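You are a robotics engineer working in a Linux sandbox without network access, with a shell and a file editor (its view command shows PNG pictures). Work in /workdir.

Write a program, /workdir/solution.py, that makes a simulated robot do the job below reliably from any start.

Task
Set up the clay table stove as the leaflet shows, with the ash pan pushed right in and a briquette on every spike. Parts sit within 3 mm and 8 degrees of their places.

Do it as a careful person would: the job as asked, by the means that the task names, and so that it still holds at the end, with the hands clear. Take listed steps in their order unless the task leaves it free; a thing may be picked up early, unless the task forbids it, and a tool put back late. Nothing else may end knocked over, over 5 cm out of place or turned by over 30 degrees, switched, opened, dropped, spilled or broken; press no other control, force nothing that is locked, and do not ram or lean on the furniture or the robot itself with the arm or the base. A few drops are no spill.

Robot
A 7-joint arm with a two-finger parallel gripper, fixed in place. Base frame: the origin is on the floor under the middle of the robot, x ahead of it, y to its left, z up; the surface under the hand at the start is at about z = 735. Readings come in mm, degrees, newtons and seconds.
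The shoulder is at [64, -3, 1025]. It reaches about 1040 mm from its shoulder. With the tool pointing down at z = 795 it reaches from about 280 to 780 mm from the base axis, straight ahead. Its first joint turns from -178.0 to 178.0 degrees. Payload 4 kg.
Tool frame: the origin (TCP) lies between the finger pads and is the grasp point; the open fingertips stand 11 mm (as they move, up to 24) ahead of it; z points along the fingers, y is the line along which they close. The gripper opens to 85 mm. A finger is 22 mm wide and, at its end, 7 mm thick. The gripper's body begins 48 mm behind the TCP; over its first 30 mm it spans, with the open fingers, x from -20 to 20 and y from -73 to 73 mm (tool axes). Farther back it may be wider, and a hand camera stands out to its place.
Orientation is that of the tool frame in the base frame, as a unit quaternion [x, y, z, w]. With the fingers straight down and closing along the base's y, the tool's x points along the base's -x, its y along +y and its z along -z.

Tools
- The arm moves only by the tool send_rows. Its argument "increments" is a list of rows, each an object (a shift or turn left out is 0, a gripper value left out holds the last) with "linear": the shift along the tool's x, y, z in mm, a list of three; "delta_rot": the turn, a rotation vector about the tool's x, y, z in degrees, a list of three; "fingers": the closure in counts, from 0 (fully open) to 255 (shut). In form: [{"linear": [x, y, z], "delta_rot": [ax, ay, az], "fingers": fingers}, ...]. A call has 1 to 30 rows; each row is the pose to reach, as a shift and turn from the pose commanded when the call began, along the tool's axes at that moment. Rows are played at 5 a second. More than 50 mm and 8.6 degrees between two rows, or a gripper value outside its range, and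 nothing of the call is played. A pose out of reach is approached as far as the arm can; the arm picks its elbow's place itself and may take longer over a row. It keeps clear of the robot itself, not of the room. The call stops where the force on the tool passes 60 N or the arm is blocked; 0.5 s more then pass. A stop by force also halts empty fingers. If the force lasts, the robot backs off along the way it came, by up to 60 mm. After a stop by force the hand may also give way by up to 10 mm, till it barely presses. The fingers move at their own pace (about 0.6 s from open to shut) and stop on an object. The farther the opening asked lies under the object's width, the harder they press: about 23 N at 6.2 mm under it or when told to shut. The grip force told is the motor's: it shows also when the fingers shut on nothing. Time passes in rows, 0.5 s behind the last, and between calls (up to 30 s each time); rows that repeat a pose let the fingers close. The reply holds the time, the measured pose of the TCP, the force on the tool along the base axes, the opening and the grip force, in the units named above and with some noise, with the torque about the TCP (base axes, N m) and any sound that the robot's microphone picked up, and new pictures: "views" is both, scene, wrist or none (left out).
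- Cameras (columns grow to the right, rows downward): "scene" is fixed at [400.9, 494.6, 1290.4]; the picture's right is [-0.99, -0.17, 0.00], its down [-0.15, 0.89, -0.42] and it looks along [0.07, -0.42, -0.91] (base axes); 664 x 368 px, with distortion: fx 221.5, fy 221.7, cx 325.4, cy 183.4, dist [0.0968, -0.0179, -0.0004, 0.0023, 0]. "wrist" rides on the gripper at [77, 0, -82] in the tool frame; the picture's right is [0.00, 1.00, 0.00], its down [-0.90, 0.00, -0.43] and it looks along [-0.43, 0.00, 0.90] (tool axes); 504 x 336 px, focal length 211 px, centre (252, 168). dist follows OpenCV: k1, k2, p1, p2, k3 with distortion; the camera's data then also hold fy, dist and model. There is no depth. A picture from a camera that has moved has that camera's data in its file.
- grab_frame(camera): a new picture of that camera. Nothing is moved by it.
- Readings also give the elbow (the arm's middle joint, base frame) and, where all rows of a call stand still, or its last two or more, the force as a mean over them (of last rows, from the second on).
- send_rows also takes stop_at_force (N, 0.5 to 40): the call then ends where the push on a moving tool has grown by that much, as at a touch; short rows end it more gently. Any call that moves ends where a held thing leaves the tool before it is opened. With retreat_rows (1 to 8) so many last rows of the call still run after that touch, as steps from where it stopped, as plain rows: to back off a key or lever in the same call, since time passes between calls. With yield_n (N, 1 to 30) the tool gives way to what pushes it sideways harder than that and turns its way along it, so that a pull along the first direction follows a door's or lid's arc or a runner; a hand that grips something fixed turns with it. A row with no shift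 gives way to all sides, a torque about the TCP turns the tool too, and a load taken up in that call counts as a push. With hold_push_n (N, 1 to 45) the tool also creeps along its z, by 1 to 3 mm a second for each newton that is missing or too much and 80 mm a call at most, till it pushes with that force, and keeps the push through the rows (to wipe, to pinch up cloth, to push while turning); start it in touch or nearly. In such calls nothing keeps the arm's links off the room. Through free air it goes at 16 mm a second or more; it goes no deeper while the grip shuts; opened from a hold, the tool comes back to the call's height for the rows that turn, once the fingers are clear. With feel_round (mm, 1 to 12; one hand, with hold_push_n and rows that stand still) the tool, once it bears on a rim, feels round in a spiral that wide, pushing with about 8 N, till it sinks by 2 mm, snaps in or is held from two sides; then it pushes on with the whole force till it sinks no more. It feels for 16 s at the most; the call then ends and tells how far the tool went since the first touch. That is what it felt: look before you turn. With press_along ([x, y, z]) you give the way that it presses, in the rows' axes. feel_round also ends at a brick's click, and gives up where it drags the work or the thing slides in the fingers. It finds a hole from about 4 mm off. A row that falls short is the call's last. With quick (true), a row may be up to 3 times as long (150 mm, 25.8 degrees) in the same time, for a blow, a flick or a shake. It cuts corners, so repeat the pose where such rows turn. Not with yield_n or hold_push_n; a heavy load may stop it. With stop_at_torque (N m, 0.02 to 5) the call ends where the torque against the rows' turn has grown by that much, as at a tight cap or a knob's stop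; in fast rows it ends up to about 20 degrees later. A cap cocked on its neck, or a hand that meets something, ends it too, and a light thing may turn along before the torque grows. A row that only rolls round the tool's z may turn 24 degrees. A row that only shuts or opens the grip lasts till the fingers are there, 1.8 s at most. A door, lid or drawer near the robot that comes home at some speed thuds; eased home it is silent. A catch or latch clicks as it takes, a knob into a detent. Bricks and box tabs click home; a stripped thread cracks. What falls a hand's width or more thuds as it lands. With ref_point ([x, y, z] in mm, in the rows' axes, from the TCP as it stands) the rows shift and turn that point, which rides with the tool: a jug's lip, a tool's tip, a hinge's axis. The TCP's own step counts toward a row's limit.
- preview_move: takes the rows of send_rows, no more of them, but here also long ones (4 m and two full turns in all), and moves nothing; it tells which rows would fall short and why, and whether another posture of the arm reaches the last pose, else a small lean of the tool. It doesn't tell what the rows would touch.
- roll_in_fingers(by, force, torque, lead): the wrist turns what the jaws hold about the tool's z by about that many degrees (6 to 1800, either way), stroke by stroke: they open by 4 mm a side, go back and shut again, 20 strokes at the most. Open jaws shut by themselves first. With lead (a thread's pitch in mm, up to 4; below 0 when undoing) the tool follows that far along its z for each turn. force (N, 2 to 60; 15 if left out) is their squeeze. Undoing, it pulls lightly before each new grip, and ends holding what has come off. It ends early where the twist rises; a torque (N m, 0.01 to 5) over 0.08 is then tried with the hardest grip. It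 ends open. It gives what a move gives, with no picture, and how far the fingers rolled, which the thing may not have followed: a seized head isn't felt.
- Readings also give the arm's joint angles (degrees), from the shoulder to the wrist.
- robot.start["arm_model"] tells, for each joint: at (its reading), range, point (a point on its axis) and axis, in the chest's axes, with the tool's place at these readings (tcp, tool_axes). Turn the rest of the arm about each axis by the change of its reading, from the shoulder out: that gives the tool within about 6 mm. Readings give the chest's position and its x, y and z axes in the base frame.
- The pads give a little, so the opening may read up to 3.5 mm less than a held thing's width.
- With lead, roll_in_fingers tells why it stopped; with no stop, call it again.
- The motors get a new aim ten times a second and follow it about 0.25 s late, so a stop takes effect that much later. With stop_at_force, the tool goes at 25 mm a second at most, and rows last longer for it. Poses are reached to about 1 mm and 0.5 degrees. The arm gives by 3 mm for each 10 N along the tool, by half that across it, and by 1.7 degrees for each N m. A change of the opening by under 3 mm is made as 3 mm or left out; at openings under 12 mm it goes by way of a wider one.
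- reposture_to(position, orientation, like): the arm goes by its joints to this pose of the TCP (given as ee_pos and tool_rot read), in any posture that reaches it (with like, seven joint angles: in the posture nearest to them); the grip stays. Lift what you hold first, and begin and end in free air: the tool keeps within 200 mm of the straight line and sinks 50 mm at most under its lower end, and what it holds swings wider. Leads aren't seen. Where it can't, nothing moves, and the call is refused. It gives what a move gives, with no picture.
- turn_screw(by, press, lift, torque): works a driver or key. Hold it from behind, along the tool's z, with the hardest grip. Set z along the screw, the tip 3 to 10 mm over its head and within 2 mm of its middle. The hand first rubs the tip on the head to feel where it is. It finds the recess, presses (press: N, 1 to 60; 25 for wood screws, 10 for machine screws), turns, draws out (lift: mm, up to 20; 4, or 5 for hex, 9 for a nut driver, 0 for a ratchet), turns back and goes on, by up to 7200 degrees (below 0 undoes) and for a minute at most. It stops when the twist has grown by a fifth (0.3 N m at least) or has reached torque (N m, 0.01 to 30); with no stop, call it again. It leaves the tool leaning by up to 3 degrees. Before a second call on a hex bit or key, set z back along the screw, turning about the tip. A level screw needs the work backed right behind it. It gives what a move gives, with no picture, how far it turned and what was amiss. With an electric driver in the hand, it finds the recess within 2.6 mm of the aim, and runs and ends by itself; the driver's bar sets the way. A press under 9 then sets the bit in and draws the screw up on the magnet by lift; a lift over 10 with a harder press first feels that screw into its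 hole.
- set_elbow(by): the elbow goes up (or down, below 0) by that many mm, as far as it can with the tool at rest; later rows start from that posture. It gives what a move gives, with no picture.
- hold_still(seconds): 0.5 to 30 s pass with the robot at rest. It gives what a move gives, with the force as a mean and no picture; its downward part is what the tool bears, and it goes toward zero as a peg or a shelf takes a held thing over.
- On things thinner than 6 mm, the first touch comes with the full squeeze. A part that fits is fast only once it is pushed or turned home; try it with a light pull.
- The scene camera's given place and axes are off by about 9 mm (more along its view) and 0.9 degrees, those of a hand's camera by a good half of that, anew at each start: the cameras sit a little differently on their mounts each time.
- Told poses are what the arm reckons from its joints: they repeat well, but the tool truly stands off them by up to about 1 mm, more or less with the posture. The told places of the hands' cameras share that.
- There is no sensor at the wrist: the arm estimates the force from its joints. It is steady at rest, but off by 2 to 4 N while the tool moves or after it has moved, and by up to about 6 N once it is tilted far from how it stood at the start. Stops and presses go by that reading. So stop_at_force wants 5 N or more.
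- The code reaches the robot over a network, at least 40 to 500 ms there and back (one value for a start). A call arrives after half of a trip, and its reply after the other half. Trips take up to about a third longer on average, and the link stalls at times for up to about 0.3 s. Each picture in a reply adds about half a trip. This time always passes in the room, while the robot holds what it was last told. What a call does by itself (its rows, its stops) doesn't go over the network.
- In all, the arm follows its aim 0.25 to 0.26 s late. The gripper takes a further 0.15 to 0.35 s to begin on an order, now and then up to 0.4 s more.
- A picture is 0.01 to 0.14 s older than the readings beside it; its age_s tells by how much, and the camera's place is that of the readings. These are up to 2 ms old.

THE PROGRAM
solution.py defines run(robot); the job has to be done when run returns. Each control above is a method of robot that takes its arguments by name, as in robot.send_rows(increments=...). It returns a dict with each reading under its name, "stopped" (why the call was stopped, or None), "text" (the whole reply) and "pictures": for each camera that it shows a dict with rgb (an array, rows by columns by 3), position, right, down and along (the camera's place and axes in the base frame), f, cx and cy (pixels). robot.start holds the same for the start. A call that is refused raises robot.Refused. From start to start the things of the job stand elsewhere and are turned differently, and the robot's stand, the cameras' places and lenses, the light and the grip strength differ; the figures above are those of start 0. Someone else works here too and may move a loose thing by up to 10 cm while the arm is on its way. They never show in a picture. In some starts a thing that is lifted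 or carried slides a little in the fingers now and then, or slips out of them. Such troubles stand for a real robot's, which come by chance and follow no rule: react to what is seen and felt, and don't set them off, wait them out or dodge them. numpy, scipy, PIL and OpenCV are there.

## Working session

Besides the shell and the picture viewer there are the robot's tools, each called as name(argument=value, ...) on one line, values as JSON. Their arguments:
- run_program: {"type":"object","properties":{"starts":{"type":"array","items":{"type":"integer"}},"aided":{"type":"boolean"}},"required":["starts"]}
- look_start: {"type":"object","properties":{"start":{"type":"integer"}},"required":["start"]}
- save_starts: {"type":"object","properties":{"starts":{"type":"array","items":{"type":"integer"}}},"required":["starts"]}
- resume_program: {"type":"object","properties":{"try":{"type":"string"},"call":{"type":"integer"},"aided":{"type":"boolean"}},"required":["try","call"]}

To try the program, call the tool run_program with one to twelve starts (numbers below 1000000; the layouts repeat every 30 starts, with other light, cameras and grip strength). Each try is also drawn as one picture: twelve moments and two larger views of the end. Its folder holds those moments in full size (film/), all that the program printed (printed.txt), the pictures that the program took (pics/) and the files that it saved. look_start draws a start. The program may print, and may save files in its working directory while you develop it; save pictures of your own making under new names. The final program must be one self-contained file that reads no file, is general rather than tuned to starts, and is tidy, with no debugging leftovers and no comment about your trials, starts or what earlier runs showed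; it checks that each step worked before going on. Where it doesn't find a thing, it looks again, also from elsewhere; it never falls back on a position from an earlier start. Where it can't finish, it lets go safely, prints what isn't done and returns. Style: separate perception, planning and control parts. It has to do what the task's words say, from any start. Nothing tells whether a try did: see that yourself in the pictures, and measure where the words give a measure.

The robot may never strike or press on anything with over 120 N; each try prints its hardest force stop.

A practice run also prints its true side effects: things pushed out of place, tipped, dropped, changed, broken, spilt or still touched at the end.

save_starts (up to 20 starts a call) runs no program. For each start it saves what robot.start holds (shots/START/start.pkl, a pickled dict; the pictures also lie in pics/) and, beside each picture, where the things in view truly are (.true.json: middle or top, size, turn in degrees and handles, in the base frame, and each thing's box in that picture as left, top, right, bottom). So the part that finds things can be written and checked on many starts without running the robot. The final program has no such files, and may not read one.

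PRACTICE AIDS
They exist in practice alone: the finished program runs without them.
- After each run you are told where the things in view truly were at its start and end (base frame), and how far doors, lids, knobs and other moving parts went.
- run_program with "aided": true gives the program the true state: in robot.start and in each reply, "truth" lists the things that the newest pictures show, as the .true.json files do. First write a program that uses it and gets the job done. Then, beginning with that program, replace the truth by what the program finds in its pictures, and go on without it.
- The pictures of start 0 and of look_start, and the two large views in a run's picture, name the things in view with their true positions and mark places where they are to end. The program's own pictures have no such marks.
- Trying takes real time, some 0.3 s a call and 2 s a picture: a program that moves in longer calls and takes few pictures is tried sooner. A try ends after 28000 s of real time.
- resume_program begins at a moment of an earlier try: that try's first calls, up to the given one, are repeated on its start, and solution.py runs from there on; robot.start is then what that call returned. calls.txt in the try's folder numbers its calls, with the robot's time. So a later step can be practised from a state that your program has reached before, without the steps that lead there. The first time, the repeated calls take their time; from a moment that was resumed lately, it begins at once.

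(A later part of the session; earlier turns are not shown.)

```bash
cd /workdir; ls; wc -l src/*.py; ls runs | tail -5; cat runs/018_start30/log.txt | head -400
```

```text
__pycache__
all.txt
build.sh
dev
mont.py
pics
runs
shots
solution.py
src
start0
  116 src/a_geometry.py
  242 src/b_models.py
  399 src/c_perception.py
  268 src/d_planning.py
  432 src/e_control.py
 1457 total
016_start41
017_start13
017_start19
017_start41
018_start30
[  65.2 c23] found (v9) stove [672.2 293.9 799.2] tilt 0.0 yaw -0.1 sup 0.79/1603 
      grill pan [635.3 660.2 773. ] tilt 0.0 yaw 87.9 sup 0.75/483 
      grate [701.7  58.8 774. ] tilt 0.0 yaw 29.9 sup 0.75/1089 
      ash pan [539.9 109.8 758.7] tilt 0.0 yaw 90.0 sup 0.76/800 
      briquette [587.8 -31.3 769.2] tilt 0.0 yaw -6.2 sup 0.81/238 
      briquette [ 505.7 -113.   769.2] tilt 0.0 yaw 1.1 sup 0.80/203 
      briquette [664.9 -96.2 769.1] tilt 0.0 yaw 22.0 sup 0.80/228 
      briquette [519.8 -26.1 769.2] tilt 0.0 yaw 44.1 sup 0.79/269 
      briquette [594.7 -96.2 769.2] tilt 0.0 yaw 10.8 sup 0.78/210 
      briquette [734.8 -96.4 769.1] tilt 0.0 yaw 32.8 sup 0.74/221 
      pan rest [566.3 461.2 756.3] tilt 0.0 yaw 0.0 sup 0.75/329 
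      pan rest [460.4 510.3 746.4] tilt 0.0 yaw -0.0 sup 0.75/285 
      pan rest [508.2 372.1 756.2] tilt 0.0 yaw 0.0 sup 0.73/219
[  65.2 c23] plan ('ash pan', array([539.9, 109.8, 758.7]), 1.7, (array([ 0., -5.,  0.]), 89.96232578110768), -0.12199120554543236, 40)
[  81.4 c25] follow v10 True ash pan [540.4 109.8 758.7] tilt 0.0 yaw 90.0 sup 0.81/94  ERR [ 0.4 -1.2 -1.3] tt 0
[  99.2 c34] in hand v11 ash pan sup 0.77/76 slide [0.1 1.  0.4] [ 0.2 -0.2  0.3] w 18.0  ERR [-0.4 -1.5 -2.6] tt 0
[ 107.5 c37] in hand v12 ash pan sup 0.77/76 slide [-0.1  0.1  0. ] [ 0.2  0.1 -0. ] w 18.0  ERR [-0.9 -0.7 -2. ] tt 0
[ 120.1 c43] let go ash pan [584.  293.9 770.3] [0.2, 0.3, -2.2] [31.0, 44.7, -7.6, 93.2, 13.9, 39.0, -46.5]
[ 131.7 c48]   reply stopped in row 20: the force on the tool changed by as much as was asked; the commanded pose now lies on the row's line, as far along as the tool got [511.4, 294.9, 780.9] [-0.8, 1.6, 0.8] 0.0 stopped in row 20: the force on the tool changed by as much as was asked; the commanded pose now lies on the row's line, as far along as the tool got
[ 150.1 c53] seated v14 ash pan [632.6 294.  770.5] tilt 0.2 yaw -0.1 sup 0.73/179 moved [-1.  0. -0.]  ERR [-1.4 -0.  -1.5] tt 0
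[ 150.1 c53]    errors ash pan [1.  0.2]
[ 150.1 c53]    errors ash pan [1.  0.2]
[ 150.1 c53] plan ('grate', array([701.7,  58.8, 774. ]), 0.0, (array([ -0., -15.,   0.]), -0.07304960212239689), 29.876922771507406, 44)
[ 157.2 c55] follow v15 True grate [702.3  58.3 774.2] tilt 0.0 yaw 29.9 sup 0.83/176  ERR [ 0.3 -0.7 -1.8] tt 0
[ 171.9 c64] in hand v16 grate sup 0.86/158 slide [-0.2  0.4 -0.6] [ 0.1 -0.  -0.3] w 17.6  ERR [ 0.7 -0.  -1.1] tt 0
[ 171.9 c64]    drift [1.2 0.4 0.1]
[ 175.8 c67] in hand v17 grate sup 0.88/158 slide [-0.   0.1 -0.1] [0.1 0.  0. ] w 17.6  ERR [ 0.7  0.1 -1.4] tt 0
[ 183.1 c70] let go grate [672.1 293.9 820.6] [0.4, -0.4, 0.4] [14.3, 51.6, -22.5, 67.6, 22.0, 49.7, -9.1]
[ 197.9 c76] seated v19 grate [671.7 293.4 820.7] tilt 0.4 yaw 60.3 sup 0.78/416 moved [-0.4 -0.5  0.1]  ERR [ 0.7 -0.6 -1.3] tt 0
[ 197.9 c76]    errors grate [0.8 0.5]
[ 197.9 c76]    errors grate [0.8 0.5]
[ 197.9 c76] plan ('briquette', array([734.8, -96.4, 769.1]), 0.0, (array([ -0., -12.,   0.]), -27.223865330141614), -0.12220518611473231, 56.7)
[ 207.6 c79] follow v20 True briquette [734.8 -96.3 769.1] tilt 0.0 yaw 33.1 sup 0.92/61  ERR [-0.2 -0.3 -1.9] tt 0
[ 222.4 c87] in hand v21 briquette sup 0.90/46 slide [ 0.1  0.5 -0.1] [0. 0. 0.] w 34.4  ERR [ 0.1 -0.5 -2.1] tt 0
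[ 227.4 c90] in hand v22 briquette sup 0.77/46 slide [ 0.1 -0.  -0.1] [ 0.  -0.1  0. ] w 34.4  ERR [-0.1 -0.6 -1.5] tt 0
[ 232.6 c92] let go briquette [726.4 293.2 820.3] [0.2, 0.1, 2.1] [22.2, 60.6, -11.3, 45.7, 16.8, 64.0, -33.3]
[ 239.0 c96] seated v23 briquette [726.5 293.5 820.3] tilt 0.1 yaw 60.1 sup 0.63/61 moved [0.1 0.3 0. ]  ERR [ 0.5 -0.5 -1.7] tt 0
[ 239.0 c96]    errors briquette 1 [0.7 0.2]
[ 239.0 c96]    errors briquette 1 [0.7 0.2]
[ 239.0 c96] plan ('briquette', array([519.8, -26.1, 769.2]), np.float64(4.0), (array([ -0., -12.,   0.]), -15.935943584039464), 59.876814890456686, 56.7)
[ 245.2 c98] follow v24 True briquette [520.  -26.4 769.2] tilt 0.0 yaw 44.3 sup 0.91/61  ERR [ 0.  -0.4 -1.8] tt 0
[ 262.0 c107] in hand v25 briquette sup 0.67/47 slide [ 0.1  0.2 -0.1] [-0.1 -0.1  0. ] w 34.4  ERR [ 0.9 -0.4 -2.5] tt 0
[ 267.4 c110] in hand v26 briquette sup 0.67/47 slide [-0.   0.  -0.1] [-0.  -0.2  0.1] w 34.4  ERR [ 0.2  0.7 -2. ] tt 0
[ 275.7 c115] let go briquette [698.5 341.2 820.5] [0.5, 1.1, 2.4] [15.1, 62.8, -30.0, 45.8, 21.6, 64.9, 24.7]
[ 282.1 c119] seated v27 briquette [698.4 341.3 820.5] tilt 0.2 yaw 119.6 sup 0.77/61 moved [-0.1  0.1  0. ]  ERR [ 0.4  0.3 -1.5] tt 0
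[ 282.1 c119]    errors briquette 2 [1.1 0.3]
[ 282.1 c119]    errors briquette 2 [1.1 0.3]
[ 282.1 c119] plan ('briquette', array([ 505.7, -113. ,  769.2]), np.float64(2.2), (array([ 0., -2.,  0.]), 1.0856932141326405), -60.12167641207008, 56.7)
[ 289.0 c121] follow v28 True briquette [ 505.6 -113.5  769.2] tilt 0.0 yaw 2.2 sup 0.93/61  ERR [-0.4 -0.5 -1.8] tt 0
[ 305.2 c130] in hand v29 briquette sup 0.85/45 slide [0.3 0.4 0. ] [ 0.1 -0.  -0. ] w 34.4  ERR [-0.9  0.2 -1.9] tt 0
[ 310.3 c133] in hand v30 briquette sup 0.76/45 slide [ 0.1 -0.  -0.1] [ 0.1  0.  -0.1] w 34.4  ERR [-0.4 -0.5 -1.9] tt 0
[ 318.8 c138] let go briquette [698.3 246.8 820.1] [0.2, -0.7, 1.5] [21.6, 63.3, -2.0, 37.4, 4.1, 79.3, -82.7]
[ 325.0 c142] seated v31 briquette [698.8 246.7 820.2] tilt 0.1 yaw -59.5 sup 0.63/61 moved [ 0.5 -0.1  0. ]  ERR [-0.2 -0.3 -1.8] tt 0
[ 325.0 c142]    errors briquette 3 [0.2 0.6]
[ 325.0 c142]    errors briquette 3 [0.2 0.6]
[ 325.0 c142] plan ('briquette', array([664.9, -96.2, 769.1]), np.float64(3.6), (array([-0., -2.,  0.]), -38.00411845359526), 119.8779981086603, 56.7)
[ 331.2 c144] follow v32 True briquette [664.5 -96.3 769.1] tilt 0.0 yaw 22.2 sup 0.92/61  ERR [-0.5 -0.3 -1.9] tt 0
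[ 349.2 c152] in hand v33 briquette sup 0.67/47 slide [ 0.1  0.3 -0.1] [ 0.  -0.1  0. ] w 34.4  ERR [ 0.6 -0.4 -1.7] tt 0
[ 354.6 c155] in hand v34 briquette sup 0.67/47 slide [ 0.1  0.  -0.2] [ 0.  -0.1  0. ] w 34.4  ERR [-0.2  0.5 -1.6] tt 0
[ 362.9 c160] let go briquette [645.4 340.8 820.5] [-0.1, 0.1, 1.2] [18.8, 66.0, -38.0, 39.7, 32.5, 81.2, 77.6]
[ 368.9 c164] seated v35 briquette [645.1 340.9 820.5] tilt 0.3 yaw 179.2 sup 0.75/61 moved [-0.2  0.1 -0. ]  ERR [ 0.1 -0.1 -1.5] tt 0
[ 368.9 c164]    errors briquette 4 [0.6 0.8]
[ 368.9 c164]    errors briquette 4 [0.6 0.8]
[ 368.9 c164] plan ('briquette', array([594.7, -96.2, 769.2]), np.float64(1.2), (array([-0., -2.,  0.]), -49.23828691228404), 59.87793731951374, 56.7)
[ 379.4 c167] follow v36 True briquette [594.6 -96.3 769.1] tilt 0.0 yaw 10.9 sup 0.88/61  ERR [-0.4 -0.3 -1.9] tt 0
[ 397.4 c176] in hand v37 briquette sup 0.72/47 slide [-0.1  0.3 -0.1] [0.  0.1 0. ] w 34.4  ERR [-0.1 -0.2 -2. ] tt 0
[ 402.9 c179] in hand v38 briquette sup 0.71/47 slide [ 0.  -0.  -0.1] [ 0.1 -0.2 -0.1] w 34.4  ERR [ 0.3 -0.8 -2.4] tt 0
[ 411.4 c184] let go briquette [644.9 246.7 820.2] [0.5, 0.5, 2.2] [10.5, 56.1, -28.6, 59.4, 24.5, 67.9, 23.4]
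[ 417.9 c188] seated v39 briquette [644.3 246.9 820.3] tilt 0.1 yaw 120.8 sup 0.81/61 moved [-0.6  0.2  0.1]  ERR [ 0.3 -0.1 -1.7] tt 0
[ 417.9 c188]    errors briquette 5 [0.4 1. ]
[ 417.9 c188]    errors briquette 5 [0.4 1. ]
[ 417.9 c188] plan ('briquette', array([587.8, -31.3, 769.2]), np.float64(1.6), (array([-0., -2.,  0.]), -6.234901845253645), -0.12189994084796238, 56.7)
[ 423.2 c190] follow v40 True briquette [587.7 -31.2 769.1] tilt 0.0 yaw -4.8 sup 0.95/61  ERR [-0.3 -0.2 -1.9] tt 0
[ 438.7 c199] in hand v41 briquette sup 0.84/45 slide [ 0.7  0.3 -0. ] [0.1 0.2 0. ] w 34.4  ERR [-0.2 -0.5 -1.6] tt 0
[ 443.7 c202] in hand v42 briquette sup 0.81/45 slide [-0.1  0.  -0. ] [ 0.  -0.1 -0. ] w 34.4  ERR [ 0.  -0.9 -2.1] tt 0
[ 452.1 c207] let go briquette [617.4 293.7 820. ] [0.2, 0.0, 1.7] [22.0, 53.3, -14.5, 61.0, 14.1, 65.6, -36.6]
[ 458.6 c211] seated v43 briquette [617.4 294.2 820.1] tilt 0.1 yaw -1.0 sup 0.66/61 moved [0.  0.5 0.1]  ERR [ 0.4  0.2 -1.9] tt 0
[ 458.6 c211]    errors briquette 6 [0.6 0.9]
[ 458.6 c211]    errors briquette 6 [0.6 0.9]
[ 458.6 c211] plan ('pan rest', array([566.3, 461.2, 756.3]), 0.9, (array([  0., -22.,   0.]), 29.99993572574323), 29.87633288042867, 46)
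[ 464.2 c213] follow v44 True pan rest [564.2 459.5 753.7] tilt 9.5 yaw -0.4 sup 0.85/52  ERR [-1.8 -1.5 -4.3] tt 0
[ 477.8 c219] in hand v45 pan rest sup 0.81/39 slide [ 3.3  0.4 -2.3] [0.  9.4 0.1] w 23.6  ERR [ 1.  -0.6 -1.6] tt 10
[ 483.0 c222] in hand v46 pan rest sup 0.79/39 slide [ 0.  -0.  -0.1] [ 0. -0.  0.] w 23.6  ERR [ 0.  -0.7 -0.6] tt 0
[ 483.0 c222] !! pan rest 1: the pan rest sits too badly in the fingers
[ 485.4 c224] in hand v47 pan rest sup 0.85/39 slide [ 0.   0.  -0.1] [-0.  -0.1 -0. ] w 23.6  ERR [ 0.5  0.1 -0.7] tt 0
[ 493.5 c226] let go pan rest [720.   74.1 756.9] [-1.6, 0.8, 4.9] [-0.2, 55.9, -14.8, 72.7, 21.3, 41.4, -21.4]
[ 532.4 c242] found (v53) stove [672.2 293.9 799.2] tilt 0.0 yaw -0.1 sup 0.79/1603 
      grill pan [635.5 660.4 772.6] tilt 0.3 yaw 89.9 sup 0.77/262 
      pan rest [720.1  74.6 756.9] tilt 0.1 yaw -30.0 sup 0.77/112 
      pan rest [508.  372.1 756.3] tilt 0.0 yaw -0.0 sup 0.75/194 
      pan rest [460.2 510.1 746.2] tilt 0.0 yaw -0.0 sup 0.73/120
[ 532.4 c242] plan ('pan rest', array([720.1,  74.6, 756.9]), 0.8, (array([  0. , -21.9,   0. ]), -0.056103733278744086), 29.87633288042867, 46)
[ 544.9 c245] follow v54 True pan rest [720.2  74.1 756.9] tilt 0.1 yaw -30.0 sup 0.71/55  ERR [ 0.2  0.1 -1.1] tt 0
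[ 557.8 c251] in hand v55 pan rest sup 0.83/40 slide [ 0.3  0.4 -0.2] [0. 0. 0.] w 23.6  ERR [ 0.7  0.3 -1.2] tt 0
[ 562.7 c254] in hand v56 pan rest sup 0.82/41 slide [ 0.1  0.1 -0.1] [-0.   0.3 -0. ] w 23.6  ERR [ 0.4 -0.7 -0.8] tt 0
[ 570.5 c259] let go pan rest [758.1 343.5 857. ] [0.1, 2.0, 2.8] [23.6, 58.1, -5.2, 47.8, 3.4, 52.8, 2.8]
[ 577.2 c263] seated v57 pan rest [757.8 343.5 857. ] tilt 0.0 yaw -0.2 sup 0.80/55 moved [-0.3 -0.1 -0. ]  ERR [ 0.8 -0.5 -1. ] tt 0
[ 577.2 c263]    errors pan rest 1 [0.9 0. ]
[ 577.2 c263]    errors pan rest 1 [0.9 0. ]
[ 577.2 c263] plan ('pan rest', array([508. , 372.1, 756.3]), 0.0, (array([  0., -12.,   0.]), 29.99997167894567), 29.877172432646038, 46)
[ 581.4 c265] follow v58 True pan rest [508.5 371.6 756.2] tilt 0.0 yaw -0.0 sup 0.77/56  ERR [ 0.5 -0.4 -1.8] tt 0
[ 596.2 c274] in hand v59 pan rest sup 0.83/40 slide [-0.4  0.3  0.2] [0.1 0.1 0.1] w 23.6  ERR [ 0.3  0.1 -1.5] tt 0
[ 600.1 c277] in hand v60 pan rest sup 0.89/40 slide [-0.1  0.   0.2] [0. 0. 0.] w 23.6  ERR [ 0.  -0.4 -2.1] tt 0
[ 607.7 c282] let go pan rest [587.2 343.4 855.8] [0.0, 1.0, 2.2] [31.2, 43.3, -3.9, 76.0, 4.7, 49.0, -6.7]
[ 614.3 c286] seated v61 pan rest [587.  344.  855.9] tilt 0.2 yaw -0.1 sup 0.79/53 moved [-0.2  0.6  0.1]  ERR [ 0.  -0.  -2.1] tt 0
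[ 614.3 c286]    errors pan rest 2 [0.7 0.2]
[ 614.3 c286]    errors pan rest 2 [0.7 0.2]
[ 614.3 c286] plan ('pan rest', array([460.2, 510.1, 746.2]), 0.2, (array([  0., -12.,   0.]), -0.00018547454554196935), 29.877172432646045, 46)
[ 618.4 c288] follow v62 True pan rest [459.8 509.5 746.2] tilt 0.0 yaw 0.0 sup 0.69/55  ERR [-0.2 -0.5 -1.8] tt 0
[ 635.6 c297] in hand v63 pan rest sup 0.85/38 slide [0.1 0.3 0.1] [ 0.  -0.2  0. ] w 23.9  ERR [ 0.3 -0.5 -1.6] tt 0
[ 639.5 c300] in hand v64 pan rest sup 0.90/38 slide [ 0. -0. -0.] [0. 0. 0.] w 23.9  ERR [ 0.  -0.3 -1.8] tt 0
[ 647.1 c305] let go pan rest [672.2 195.  856.2] [0.2, 0.8, 1.3] [13.1, 45.0, -6.1, 72.7, 2.5, 50.4, 11.3]
[ 653.7 c309] seated v65 pan rest [672.1 195.  856.2] tilt 0.0 yaw 29.7 sup 0.76/55 moved [-0.1  0.1  0. ]  ERR [ 0.1  0.  -1.8] tt 0
[ 653.7 c309]    errors pan rest 3 [0.2 0. ]
[ 653.7 c309]    errors pan rest 3 [0.2 0. ]
[ 653.7 c309] plan ('grill pan', array([635.5, 660.4, 772.6]), np.float64(1.3), (array([15.2,  0.1,  0. ]), -45.09579634244055), -45.123352728783175, 17)
[ 661.4 c311] follow v66 True grill pan [635.3 659.8 772.6] tilt 0.3 yaw 90.3 sup 0.76/150  ERR [ 0.3 -0.2 -2.4] tt 0
[ 678.1 c319] in hand v67 grill pan sup 0.72/59 slide [-0.1  1.   3. ] [-1.4 -0.   0. ] w 5.9  ERR [ 0.1  0.9 -1.7] tt 2
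[ 682.4 c322] in hand v68 grill pan sup 0.72/59 slide [-0.  0.  0.] [-0. -0. -0.] w 5.9  ERR [ 0.4  0.3 -1.6] tt 1
[ 690.1 c327] let go grill pan [672.3 293.5 899.3] [-0.4, 0.8, -1.1] [20.6, 32.8, 5.0, 93.1, -16.2, 40.2, -50.8]
[ 705.9 c333] seated v70 grill pan [673.5 293.6 899. ] tilt 0.2 yaw 89.5 sup 0.87/347 moved [ 1.2  0.  -0.3]  ERR [ 0.5 -0.4 -2. ] tt 0
[ 705.9 c333]    errors grill pan [1.4 0.4]
[ 705.9 c333]    errors grill pan [1.4 0.4]
[ 705.9 c333] !! The stove is set up.
[ 707.0 c334] end 31.808685281
```

View /workdir/runs/018_start30/film.png

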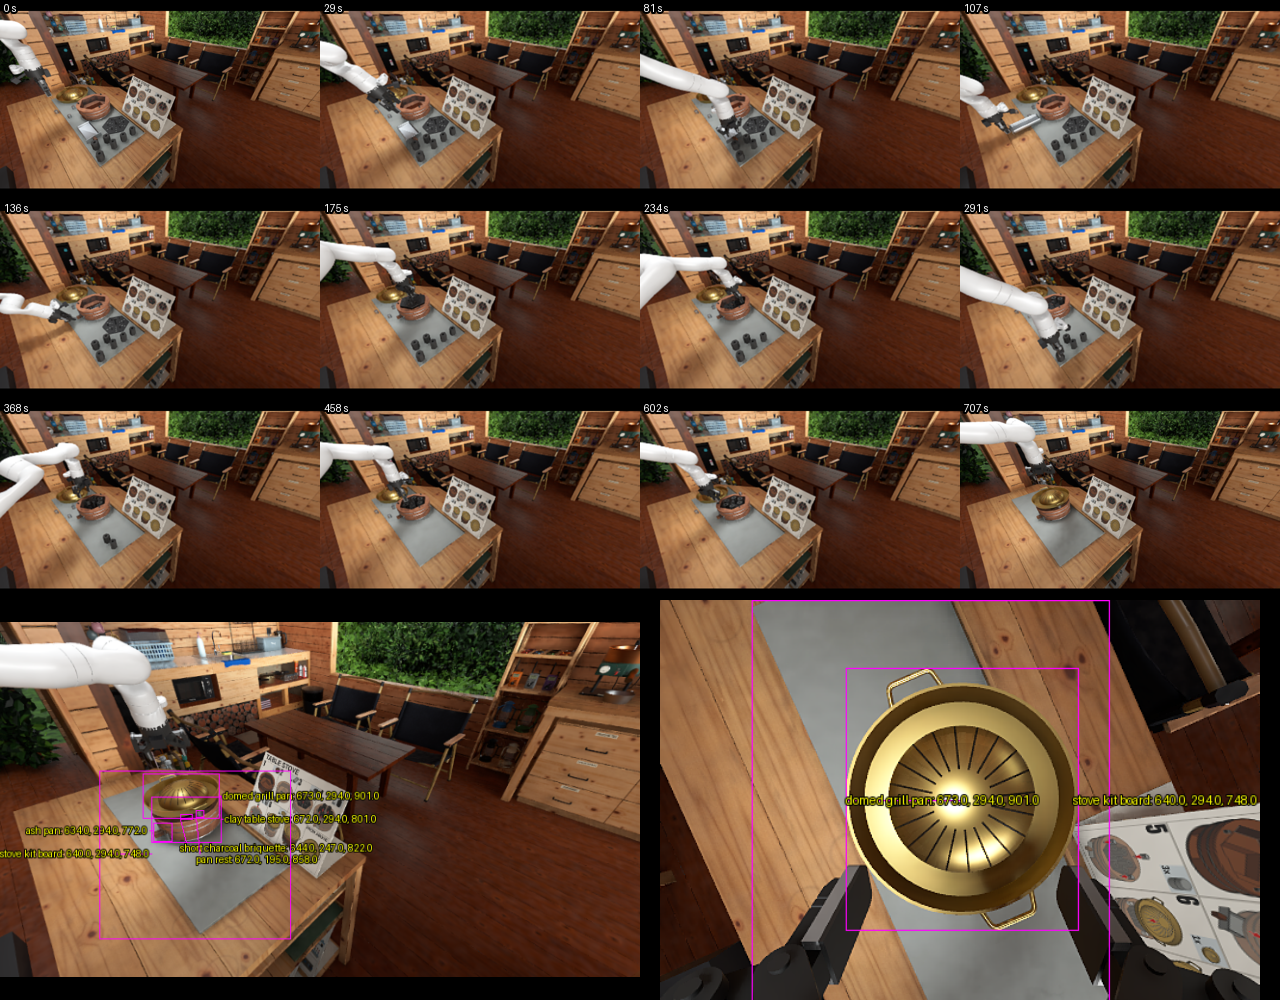

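```bash
cd /workdir; cat src/a_geometry.py src/b_models.py
```

```text
"""Sets up the clay table stove: ash pan, grate, briquettes, pan rests, grill pan.

Lengths are in mm, angles in degrees, poses are 4x4 matrices in the base frame.
The file has five parts: geometry, models, perception, planning, control.
"""
import functools
import itertools
import math
from dataclasses import dataclass, replace

import cv2
import numpy as np
from scipy import fft
from scipy.spatial import ConvexHull
from scipy.spatial.transform import Rotation


# =============================================================================
# Geometry
# =============================================================================

UP = np.array([0.0, 0.0, 1.0])


def shift(x=0.0, y=0.0, z=0.0):
    pose = np.eye(4)
    pose[:3, 3] = x, y, z
    return pose


def turn(x=0.0, y=0.0, z=0.0):
    """The pose that turns by the rotation vector (x, y, z)."""
    pose = np.eye(4)
    pose[:3, :3] = cv2.Rodrigues(np.radians([float(x), float(y), float(z)]))[0]
    return pose


def inverse(pose):
    return np.linalg.inv(pose)


def apply(pose, points):
    return np.asarray(points, float) @ pose[:3, :3].T + pose[:3, 3]


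def origin(pose):
    return pose[:3, 3]


def located(pose, position):
    """The same orientation at another position."""
    pose = pose.copy()
    pose[:3, 3] = position
    return pose


def raised(pose, by):
    return shift(z=by) @ pose


def at_height(pose, z):
    return raised(pose, z - pose[2, 3])


def rotation_vector(pose):
    return Rotation.from_matrix(pose[:3, :3]).as_rotvec(degrees=True)


def wrap(angle, period=360.0):
    return (angle + period / 2) % period - period / 2


def bearing(vector):
    return math.degrees(math.atan2(vector[1], vector[0]))


def heading(angle):
    return np.array([math.cos(math.radians(angle)), math.sin(math.radians(angle)), 0.0])


def yaw(pose):
    return bearing(pose[:3, 0])


def tilt(pose):
    return math.degrees(math.acos(np.clip(pose[2, 2], -1, 1)))


def levelled(pose):
    return shift(*origin(pose)) @ turn(z=yaw(pose))


def distance(a, b):
    return float(np.linalg.norm(origin(a) - origin(b)))


def plan_distance(a, b):
    return float(np.linalg.norm(a[:2, 3] - b[:2, 3]))


def angle_between(a, b):
    return float(np.linalg.norm(rotation_vector(inverse(a) @ b)))


def hand(side, lean=0.0):
    """Tool orientation: camera towards bearing `side`, fingers pointing `lean` out of plumb that way."""
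    return turn(z=side) @ turn(y=-lean) @ turn(x=180)


def lean_and_side(pose):
    """Splits a tool orientation into a lean (a level rotation vector, as seen from the side) and the camera's side."""
    axis = np.cross(-UP, pose[:3, 2])
    size = np.linalg.norm(axis)
    lean = axis / max(size, 1e-9) * math.degrees(math.atan2(size, -pose[2, 2]))
    side = yaw(turn(*-lean) @ pose)
    return apply(turn(z=-side), lean), side


# =============================================================================
# Models
# =============================================================================

def polygon(radius, z, sides, centre=(0.0, 0.0)):
    angles = np.arange(sides) * 2 * np.pi / sides
    return np.c_[centre[0] + radius * np.cos(angles), centre[1] + radius * np.sin(angles), np.full(sides, z)]


def rectangle(x0, x1, y0, y1, z):
    return np.array([[x0, y0, z], [x1, y0, z], [x1, y1, z], [x0, y1, z]], float)


def box(x0, x1, y0, y1, z0, z1):
    return np.vstack([rectangle(x0, x1, y0, y1, z0), rectangle(x0, x1, y0, y1, z1)])


def prism(radius, z0, z1, sides=12, centre=(0.0, 0.0)):
    return np.vstack([polygon(radius, z0, sides, centre), polygon(radius, z1, sides, centre)])


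def wall(*rings, pieces):
    """Cuts a closed wall, given by the rings of its cross-section's corners, into convex pieces."""
    return [np.vstack([ring[np.arange(k * len(ring) // pieces, (k + 1) * len(ring) // pieces + 1) % len(ring)]
                       for ring in rings]) for k in range(pieces)]


def line(a, b, count):
    """Samples of a straight edge, as rows of a point and a direction."""
    a, b = np.array(a, float), np.array(b, float)
    shares = np.arange(1, count + 1)[:, None] / (count + 1)
    return np.c_[a + (b - a) * shares, np.tile((b - a) / np.linalg.norm(b - a), (count, 1))]


def loop(corners, spacing):
    ends = zip(corners, np.roll(corners, -1, axis=0))
    return np.vstack([line(a, b, max(2, int(np.linalg.norm(b - a) / spacing))) for a, b in ends])


def circle(radius, z, count, centre=(0.0, 0.0)):
    spokes = polygon(1.0, 0.0, count)
    return np.c_[polygon(radius, z, count, centre), np.cross(UP, spokes)]


def uprights(lower, upper, count):
    return np.vstack([line(a, b, count) for a, b in zip(lower, upper)])


class Shape:
    """A rigid part: convex solids for hiding and collisions, sharp edges and round rods for seeing it.

    The origin is the middle of its underside. It looks the same after a turn by `period` about z.
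    """

    def __init__(self, name, solids, edges=(), rods=(), period=360):
        self.name, self.rods, self.period = name, rods, period
        self.edges = np.vstack([np.zeros((0, 6)), *edges])
        self.solids = solids
        self.corners = np.vstack(solids)
        self.centre = (self.corners.min(0) + self.corners.max(0)) / 2
        self.radius = np.linalg.norm(self.corners - self.centre, axis=1).max()
        faces = [np.unique(ConvexHull(solid).equations.round(4), axis=0) for solid in solids]
        most = max(map(len, faces))
        self.faces = np.array([np.resize(planes, (most, 4)) for planes in faces])

    def skin(self):
        """Points spread over and through its solids."""
        shares = np.linspace(0, 1, 7)[:, None, None, None]
        points = np.vstack([(solid[:, None] * shares + solid * (1 - shares)).reshape(-1, 3) for solid in self.solids])
        spacing = np.where(np.linalg.norm(points, axis=1, keepdims=True) < 70, 5, 14)
        _, first = np.unique(np.c_[np.round(points / spacing), spacing], axis=0, return_index=True)
        return np.vstack([self.corners, points[first]])

    def contours(self, eye):
        """Samples of its edges and of its rods' outlines as they appear from `eye`."""
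        samples = [self.edges]
        for a, b, radius, count in self.rods:
            a, b = np.array(a, float), np.array(b, float)
            across = np.cross(b - a, eye - a)
            towards = np.cross(across, b - a)
            gap = np.linalg.norm(across) / np.linalg.norm(b - a)
            if gap > radius:
                inward = towards / np.linalg.norm(towards) * radius ** 2 / gap
                aside = across / np.linalg.norm(across) * radius * math.sqrt(1 - (radius / gap) ** 2)
                samples += [line(a + offset, b + offset, count) for offset in (inward + aside, inward - aside)]
        return np.vstack(samples)

    def hides(self, points, eye, shrink):
        """Which lines of sight pass through it, made smaller by `shrink` all round."""
        normals = self.faces[..., :3]
        height = normals @ points.T + self.faces[..., 3:] + shrink
        climb = normals @ (eye - points).T
        crossing = -height / np.where(np.abs(climb) < 1e-9, 1e-9, climb)
        enter = np.where(climb < 0, crossing, 0.0).max(1).clip(0, None)
        leave = np.where(climb >= 0, crossing, 1.0).min(1).clip(None, 1)
        return (enter < leave).any(0)

    def gaps(self, points):
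        """A lower bound on each point's distance from it, below zero inside."""
        return (self.faces[..., :3] @ points.T + self.faces[..., 3:]).max(1).min(0)


@dataclass(eq=False)
class Thing:
    shape: Shape
    pose: np.ndarray
    support: float = 0.0
    shown: int = 0

    @property
    def centre(self):
        return apply(self.pose, self.shape.centre)

    @property
    def corners(self):
        return apply(self.pose, self.shape.corners)

    def gaps(self, points):
        return self.shape.gaps(apply(inverse(self.pose), points))

    def gap_to(self, other):
        if np.linalg.norm(self.centre - other.centre) > self.shape.radius + other.shape.radius + 60:
            return 60.0
        return min(a.gaps(apply(b.pose, b.shape.skin)).min() for a, b in ((self, other), (other, self)))


STOVE_RADIUS, STOVE_HEIGHT, LEDGE_HEIGHT, SLOT_FLOOR = 112.8, 100.0, 46.0, 12.5
PINS = [99.0 * heading(angle)[:2] for angle in (30, 150, 270)]
SPIKES = [54.0 * heading(angle)[:2] for angle in range(0, 360, 60)]
GRATE_THICKNESS, BRIQUETTE_HEIGHT, REST_HEIGHT, BOARD_THICKNESS = 5.0, 52.0, 26.0, 10.0


def stove_shape():
    """The slot for the ash pan opens towards -x."""
    mouth, lip, ledge = (polygon(97, z, 6) for z in (STOVE_HEIGHT, 95.3, LEDGE_HEIGHT))
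    foot = np.vstack([polygon(104, 0, 24), polygon(108.2, LEDGE_HEIGHT, 24)])
    cheek = np.vstack([foot[foot[:, 1] > 43], rectangle(-94, 94, 43, 44, 0), rectangle(-99, 99, 43, 44, LEDGE_HEIGHT)])
    solids = wall(polygon(STOVE_RADIUS, STOVE_HEIGHT, 24), polygon(108.2, LEDGE_HEIGHT, 24), mouth, ledge, pieces=6)
    solids += [cheek, cheek * [1, -1, 1], box(60, 104, -43, 43, 0, LEDGE_HEIGHT), box(-102, 60, -43, 43, 0, SLOT_FLOOR)]
    solids += [prism(5, STOVE_HEIGHT, 112, 8, pin) for pin in PINS]
    edges = [circle(STOVE_RADIUS, STOVE_HEIGHT, 60), loop(mouth, 12), loop(lip, 12), loop(ledge, 12),
             uprights(ledge, lip, 3)]
    for z in (SLOT_FLOOR, LEDGE_HEIGHT):
        edges += [line((-65, y, z), (60, y, z), 8) for y in (-43, 43)] + [line((60, -43, z), (60, 43, z), 6)]
    rods = [((*pin, STOVE_HEIGHT), (*pin, 111), 5.0, 3) for pin in PINS]
    return Shape("stove", solids, edges, rods)


def board_shape():
    """The kit's board, with its rail along the side towards +x."""
    top = rectangle(-160, 160, -440, 440, BOARD_THICKNESS)
    solids = [box(-160, 160, -440, 440, 0, BOARD_THICKNESS), box(150, 160, -440, 440, 0, 26)]
    return Shape("board", solids, [line(top[3], top[0], 60), line(top[0], top[1], 20), line(top[2], top[3], 20)])


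def ash_pan_shape():
    """The handle points towards -x."""
    rim, floor = rectangle(-60, 97.2, -38.5, 38.5, 23.4), rectangle(-57.5, 95.5, -35.7, 35.7, 3.5)
    plate, handle = box(-68.5, -66.2, -46.6, 46.6, 0, 30.5), box(-98.3, -68.5, -9, 9, 5, 23.3)
    solids = wall(rim, rectangle(-59, 97, -37.2, 37.2, 0), rectangle(-59, 96.2, -37.5, 37.5, 23.4), floor, pieces=4)
    solids += [box(-66, 95, -35, 35, 0, 3.5), plate, handle]
    edges = [loop(floor, 10), loop(handle[4:], 5), line(plate[4], plate[7], 10), line(plate[5], plate[6], 10),
             uprights(plate[[0, 3]], plate[[4, 7]], 4)]
    rods = [(rim[k], rim[(k + 1) % 4], 0.8, (10, 5)[k % 2]) for k in range(4)]
    return Shape("ash pan", solids, edges, rods)


def grate_shape():
    edges = [loop(polygon(93.5, GRATE_THICKNESS - 0.5, 6), 9), circle(9, 62, 12)]
    for angle in range(30, 360, 60):
        edges += [circle(size, GRATE_THICKNESS - 0.5, 6, reach * heading(angle))
                  for reach, size in ((30, 4.7), (48, 5.7), (67, 5.7))]
    solids = [prism(93.5, 0, GRATE_THICKNESS - 0.5, 6), prism(5, 4, 46, 8), prism(9, 46, 62)]
    solids += [prism(3.8, 4, 22, 6, spike) for spike in SPIKES]
    rods = [((0, 0, 8), (0, 0, 44), 5.0, 4), ((0, 0, 46), (0, 0, 62), 9.0, 4)]
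    rods += [((*spike, 6), (*spike, 19), 4.0, 2) for spike in SPIKES]
    return Shape("grate", solids, edges, rods, period=60)


def briquette_shape():
    bottom, top = polygon(20, 0, 6), polygon(20, BRIQUETTE_HEIGHT, 6)
    edges = [loop(top, 4), loop(bottom, 6), uprights(bottom, top, 6), circle(6.25, 0, 10),
             circle(6.25, BRIQUETTE_HEIGHT, 10)]
    return Shape("briquette", [np.vstack([bottom, top])], edges, period=60)


def rest_shape():
    edges = [circle(11, REST_HEIGHT, 18), circle(12, 24.5, 18), circle(12, 0, 18), circle(6, 0, 12)]
    solid = np.vstack([prism(12, 0, 24.5, 18), polygon(11, REST_HEIGHT, 18)])
    return Shape("pan rest", [solid], edges, [((0, 0, 0), (0, 0, 24.5), 12.0, 5)], period=0)


def grill_pan_shape():
    """The handles point along x."""
    solids = wall(polygon(125, 30, 24), polygon(121.3, 30, 24), polygon(114, 4.5, 24), polygon(117.5, 0, 24), pieces=24)
    solids += [prism(116, 0, 4.5), np.vstack([polygon(84, 4.5, 8), polygon(62, 40, 8), polygon(25, 60, 8)])]
    rods = []
    for end in (1, -1):
        rods += [((end * 141.5, -20, 32.5), (end * 141.5, 20, 32.5), 2.7, 8)]
        rods += [((end * 127, y * 27.5, 29), (end * 138, y * 25, 31.5), 2.7, 3) for y in (1, -1)]
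        solids += [box(end * 124, end * 144, -30, 30, 26, 28)]
    return Shape("grill pan", solids, [circle(125, 30, 72), circle(121.3, 30, 48)], rods, period=180)


def fingertip_reach(opening):
    """How far the fingertips stand ahead of the TCP."""
    return float(np.interp(opening, (24, 35, 50, 70, 85), (24, 22.8, 20.6, 16, 11)))


@functools.cache
def fingers_shape(opening):
    """Fingers and palm in the tool frame: what the hand camera sees of the hand."""
    inner, tip = opening / 2, fingertip_reach(opening)
    pad = box(-11, 11, inner, inner + 7.5, tip - 37.5, tip)
    back = np.vstack([rectangle(-8, 8, inner + 7, inner + 10, tip - 4),
                      box(-8, 8, inner + 7, inner + 14, tip - 40, tip - 10)])
    link = np.vstack([rectangle(-14, 14, inner + 3, inner + 16, tip - 37),
                      rectangle(-14, 14, inner + 2, inner + 32, tip - 48),
                      rectangle(-20, 20, 0.4 * inner, inner + 32, tip - 60),
                      box(-20, 20, 5, max(inner + 31, 62), -87, -63)])
    sides = [part * [1, side, 1] for part in (pad, back, link) for side in (1, -1)]
    return Shape("fingers", sides + [box(-20, 20, -30, 30, -65, -48)])


@functools.cache
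def hand_shape(opening):
    """The whole hand in the tool frame: fingers, body, wrist and camera."""
    body = [prism(38, -125, -65, 8), prism(47, -260, -125, 8), box(38, 110, -27, 27, -125, -72)]
    return Shape("hand", fingers_shape(opening).solids + body)


STOVE, BOARD, ASH_PAN, GRATE = stove_shape(), board_shape(), ash_pan_shape(), grate_shape()
BRIQUETTE, REST, GRILL_PAN = briquette_shape(), rest_shape(), grill_pan_shape()
KIT = {GRILL_PAN: 1, GRATE: 1, ASH_PAN: 1, BRIQUETTE: len(SPIKES), REST: len(PINS)}

# Unseen bodies in the stove's frame: the table, the space behind the board, and the ash pan's way into its slot.
TABLE = Shape("table", [box(-900, 900, -1200, 1200, -60, -BOARD_THICKNESS)])
BACKDROP = Shape("backdrop", [np.vstack([rectangle(140, 400, -700, 700, -10), rectangle(295, 400, -700, 700, 270)])])
RUNWAY = Shape("runway", [box(-340, -100, -54, 54, 8, 150)])
```

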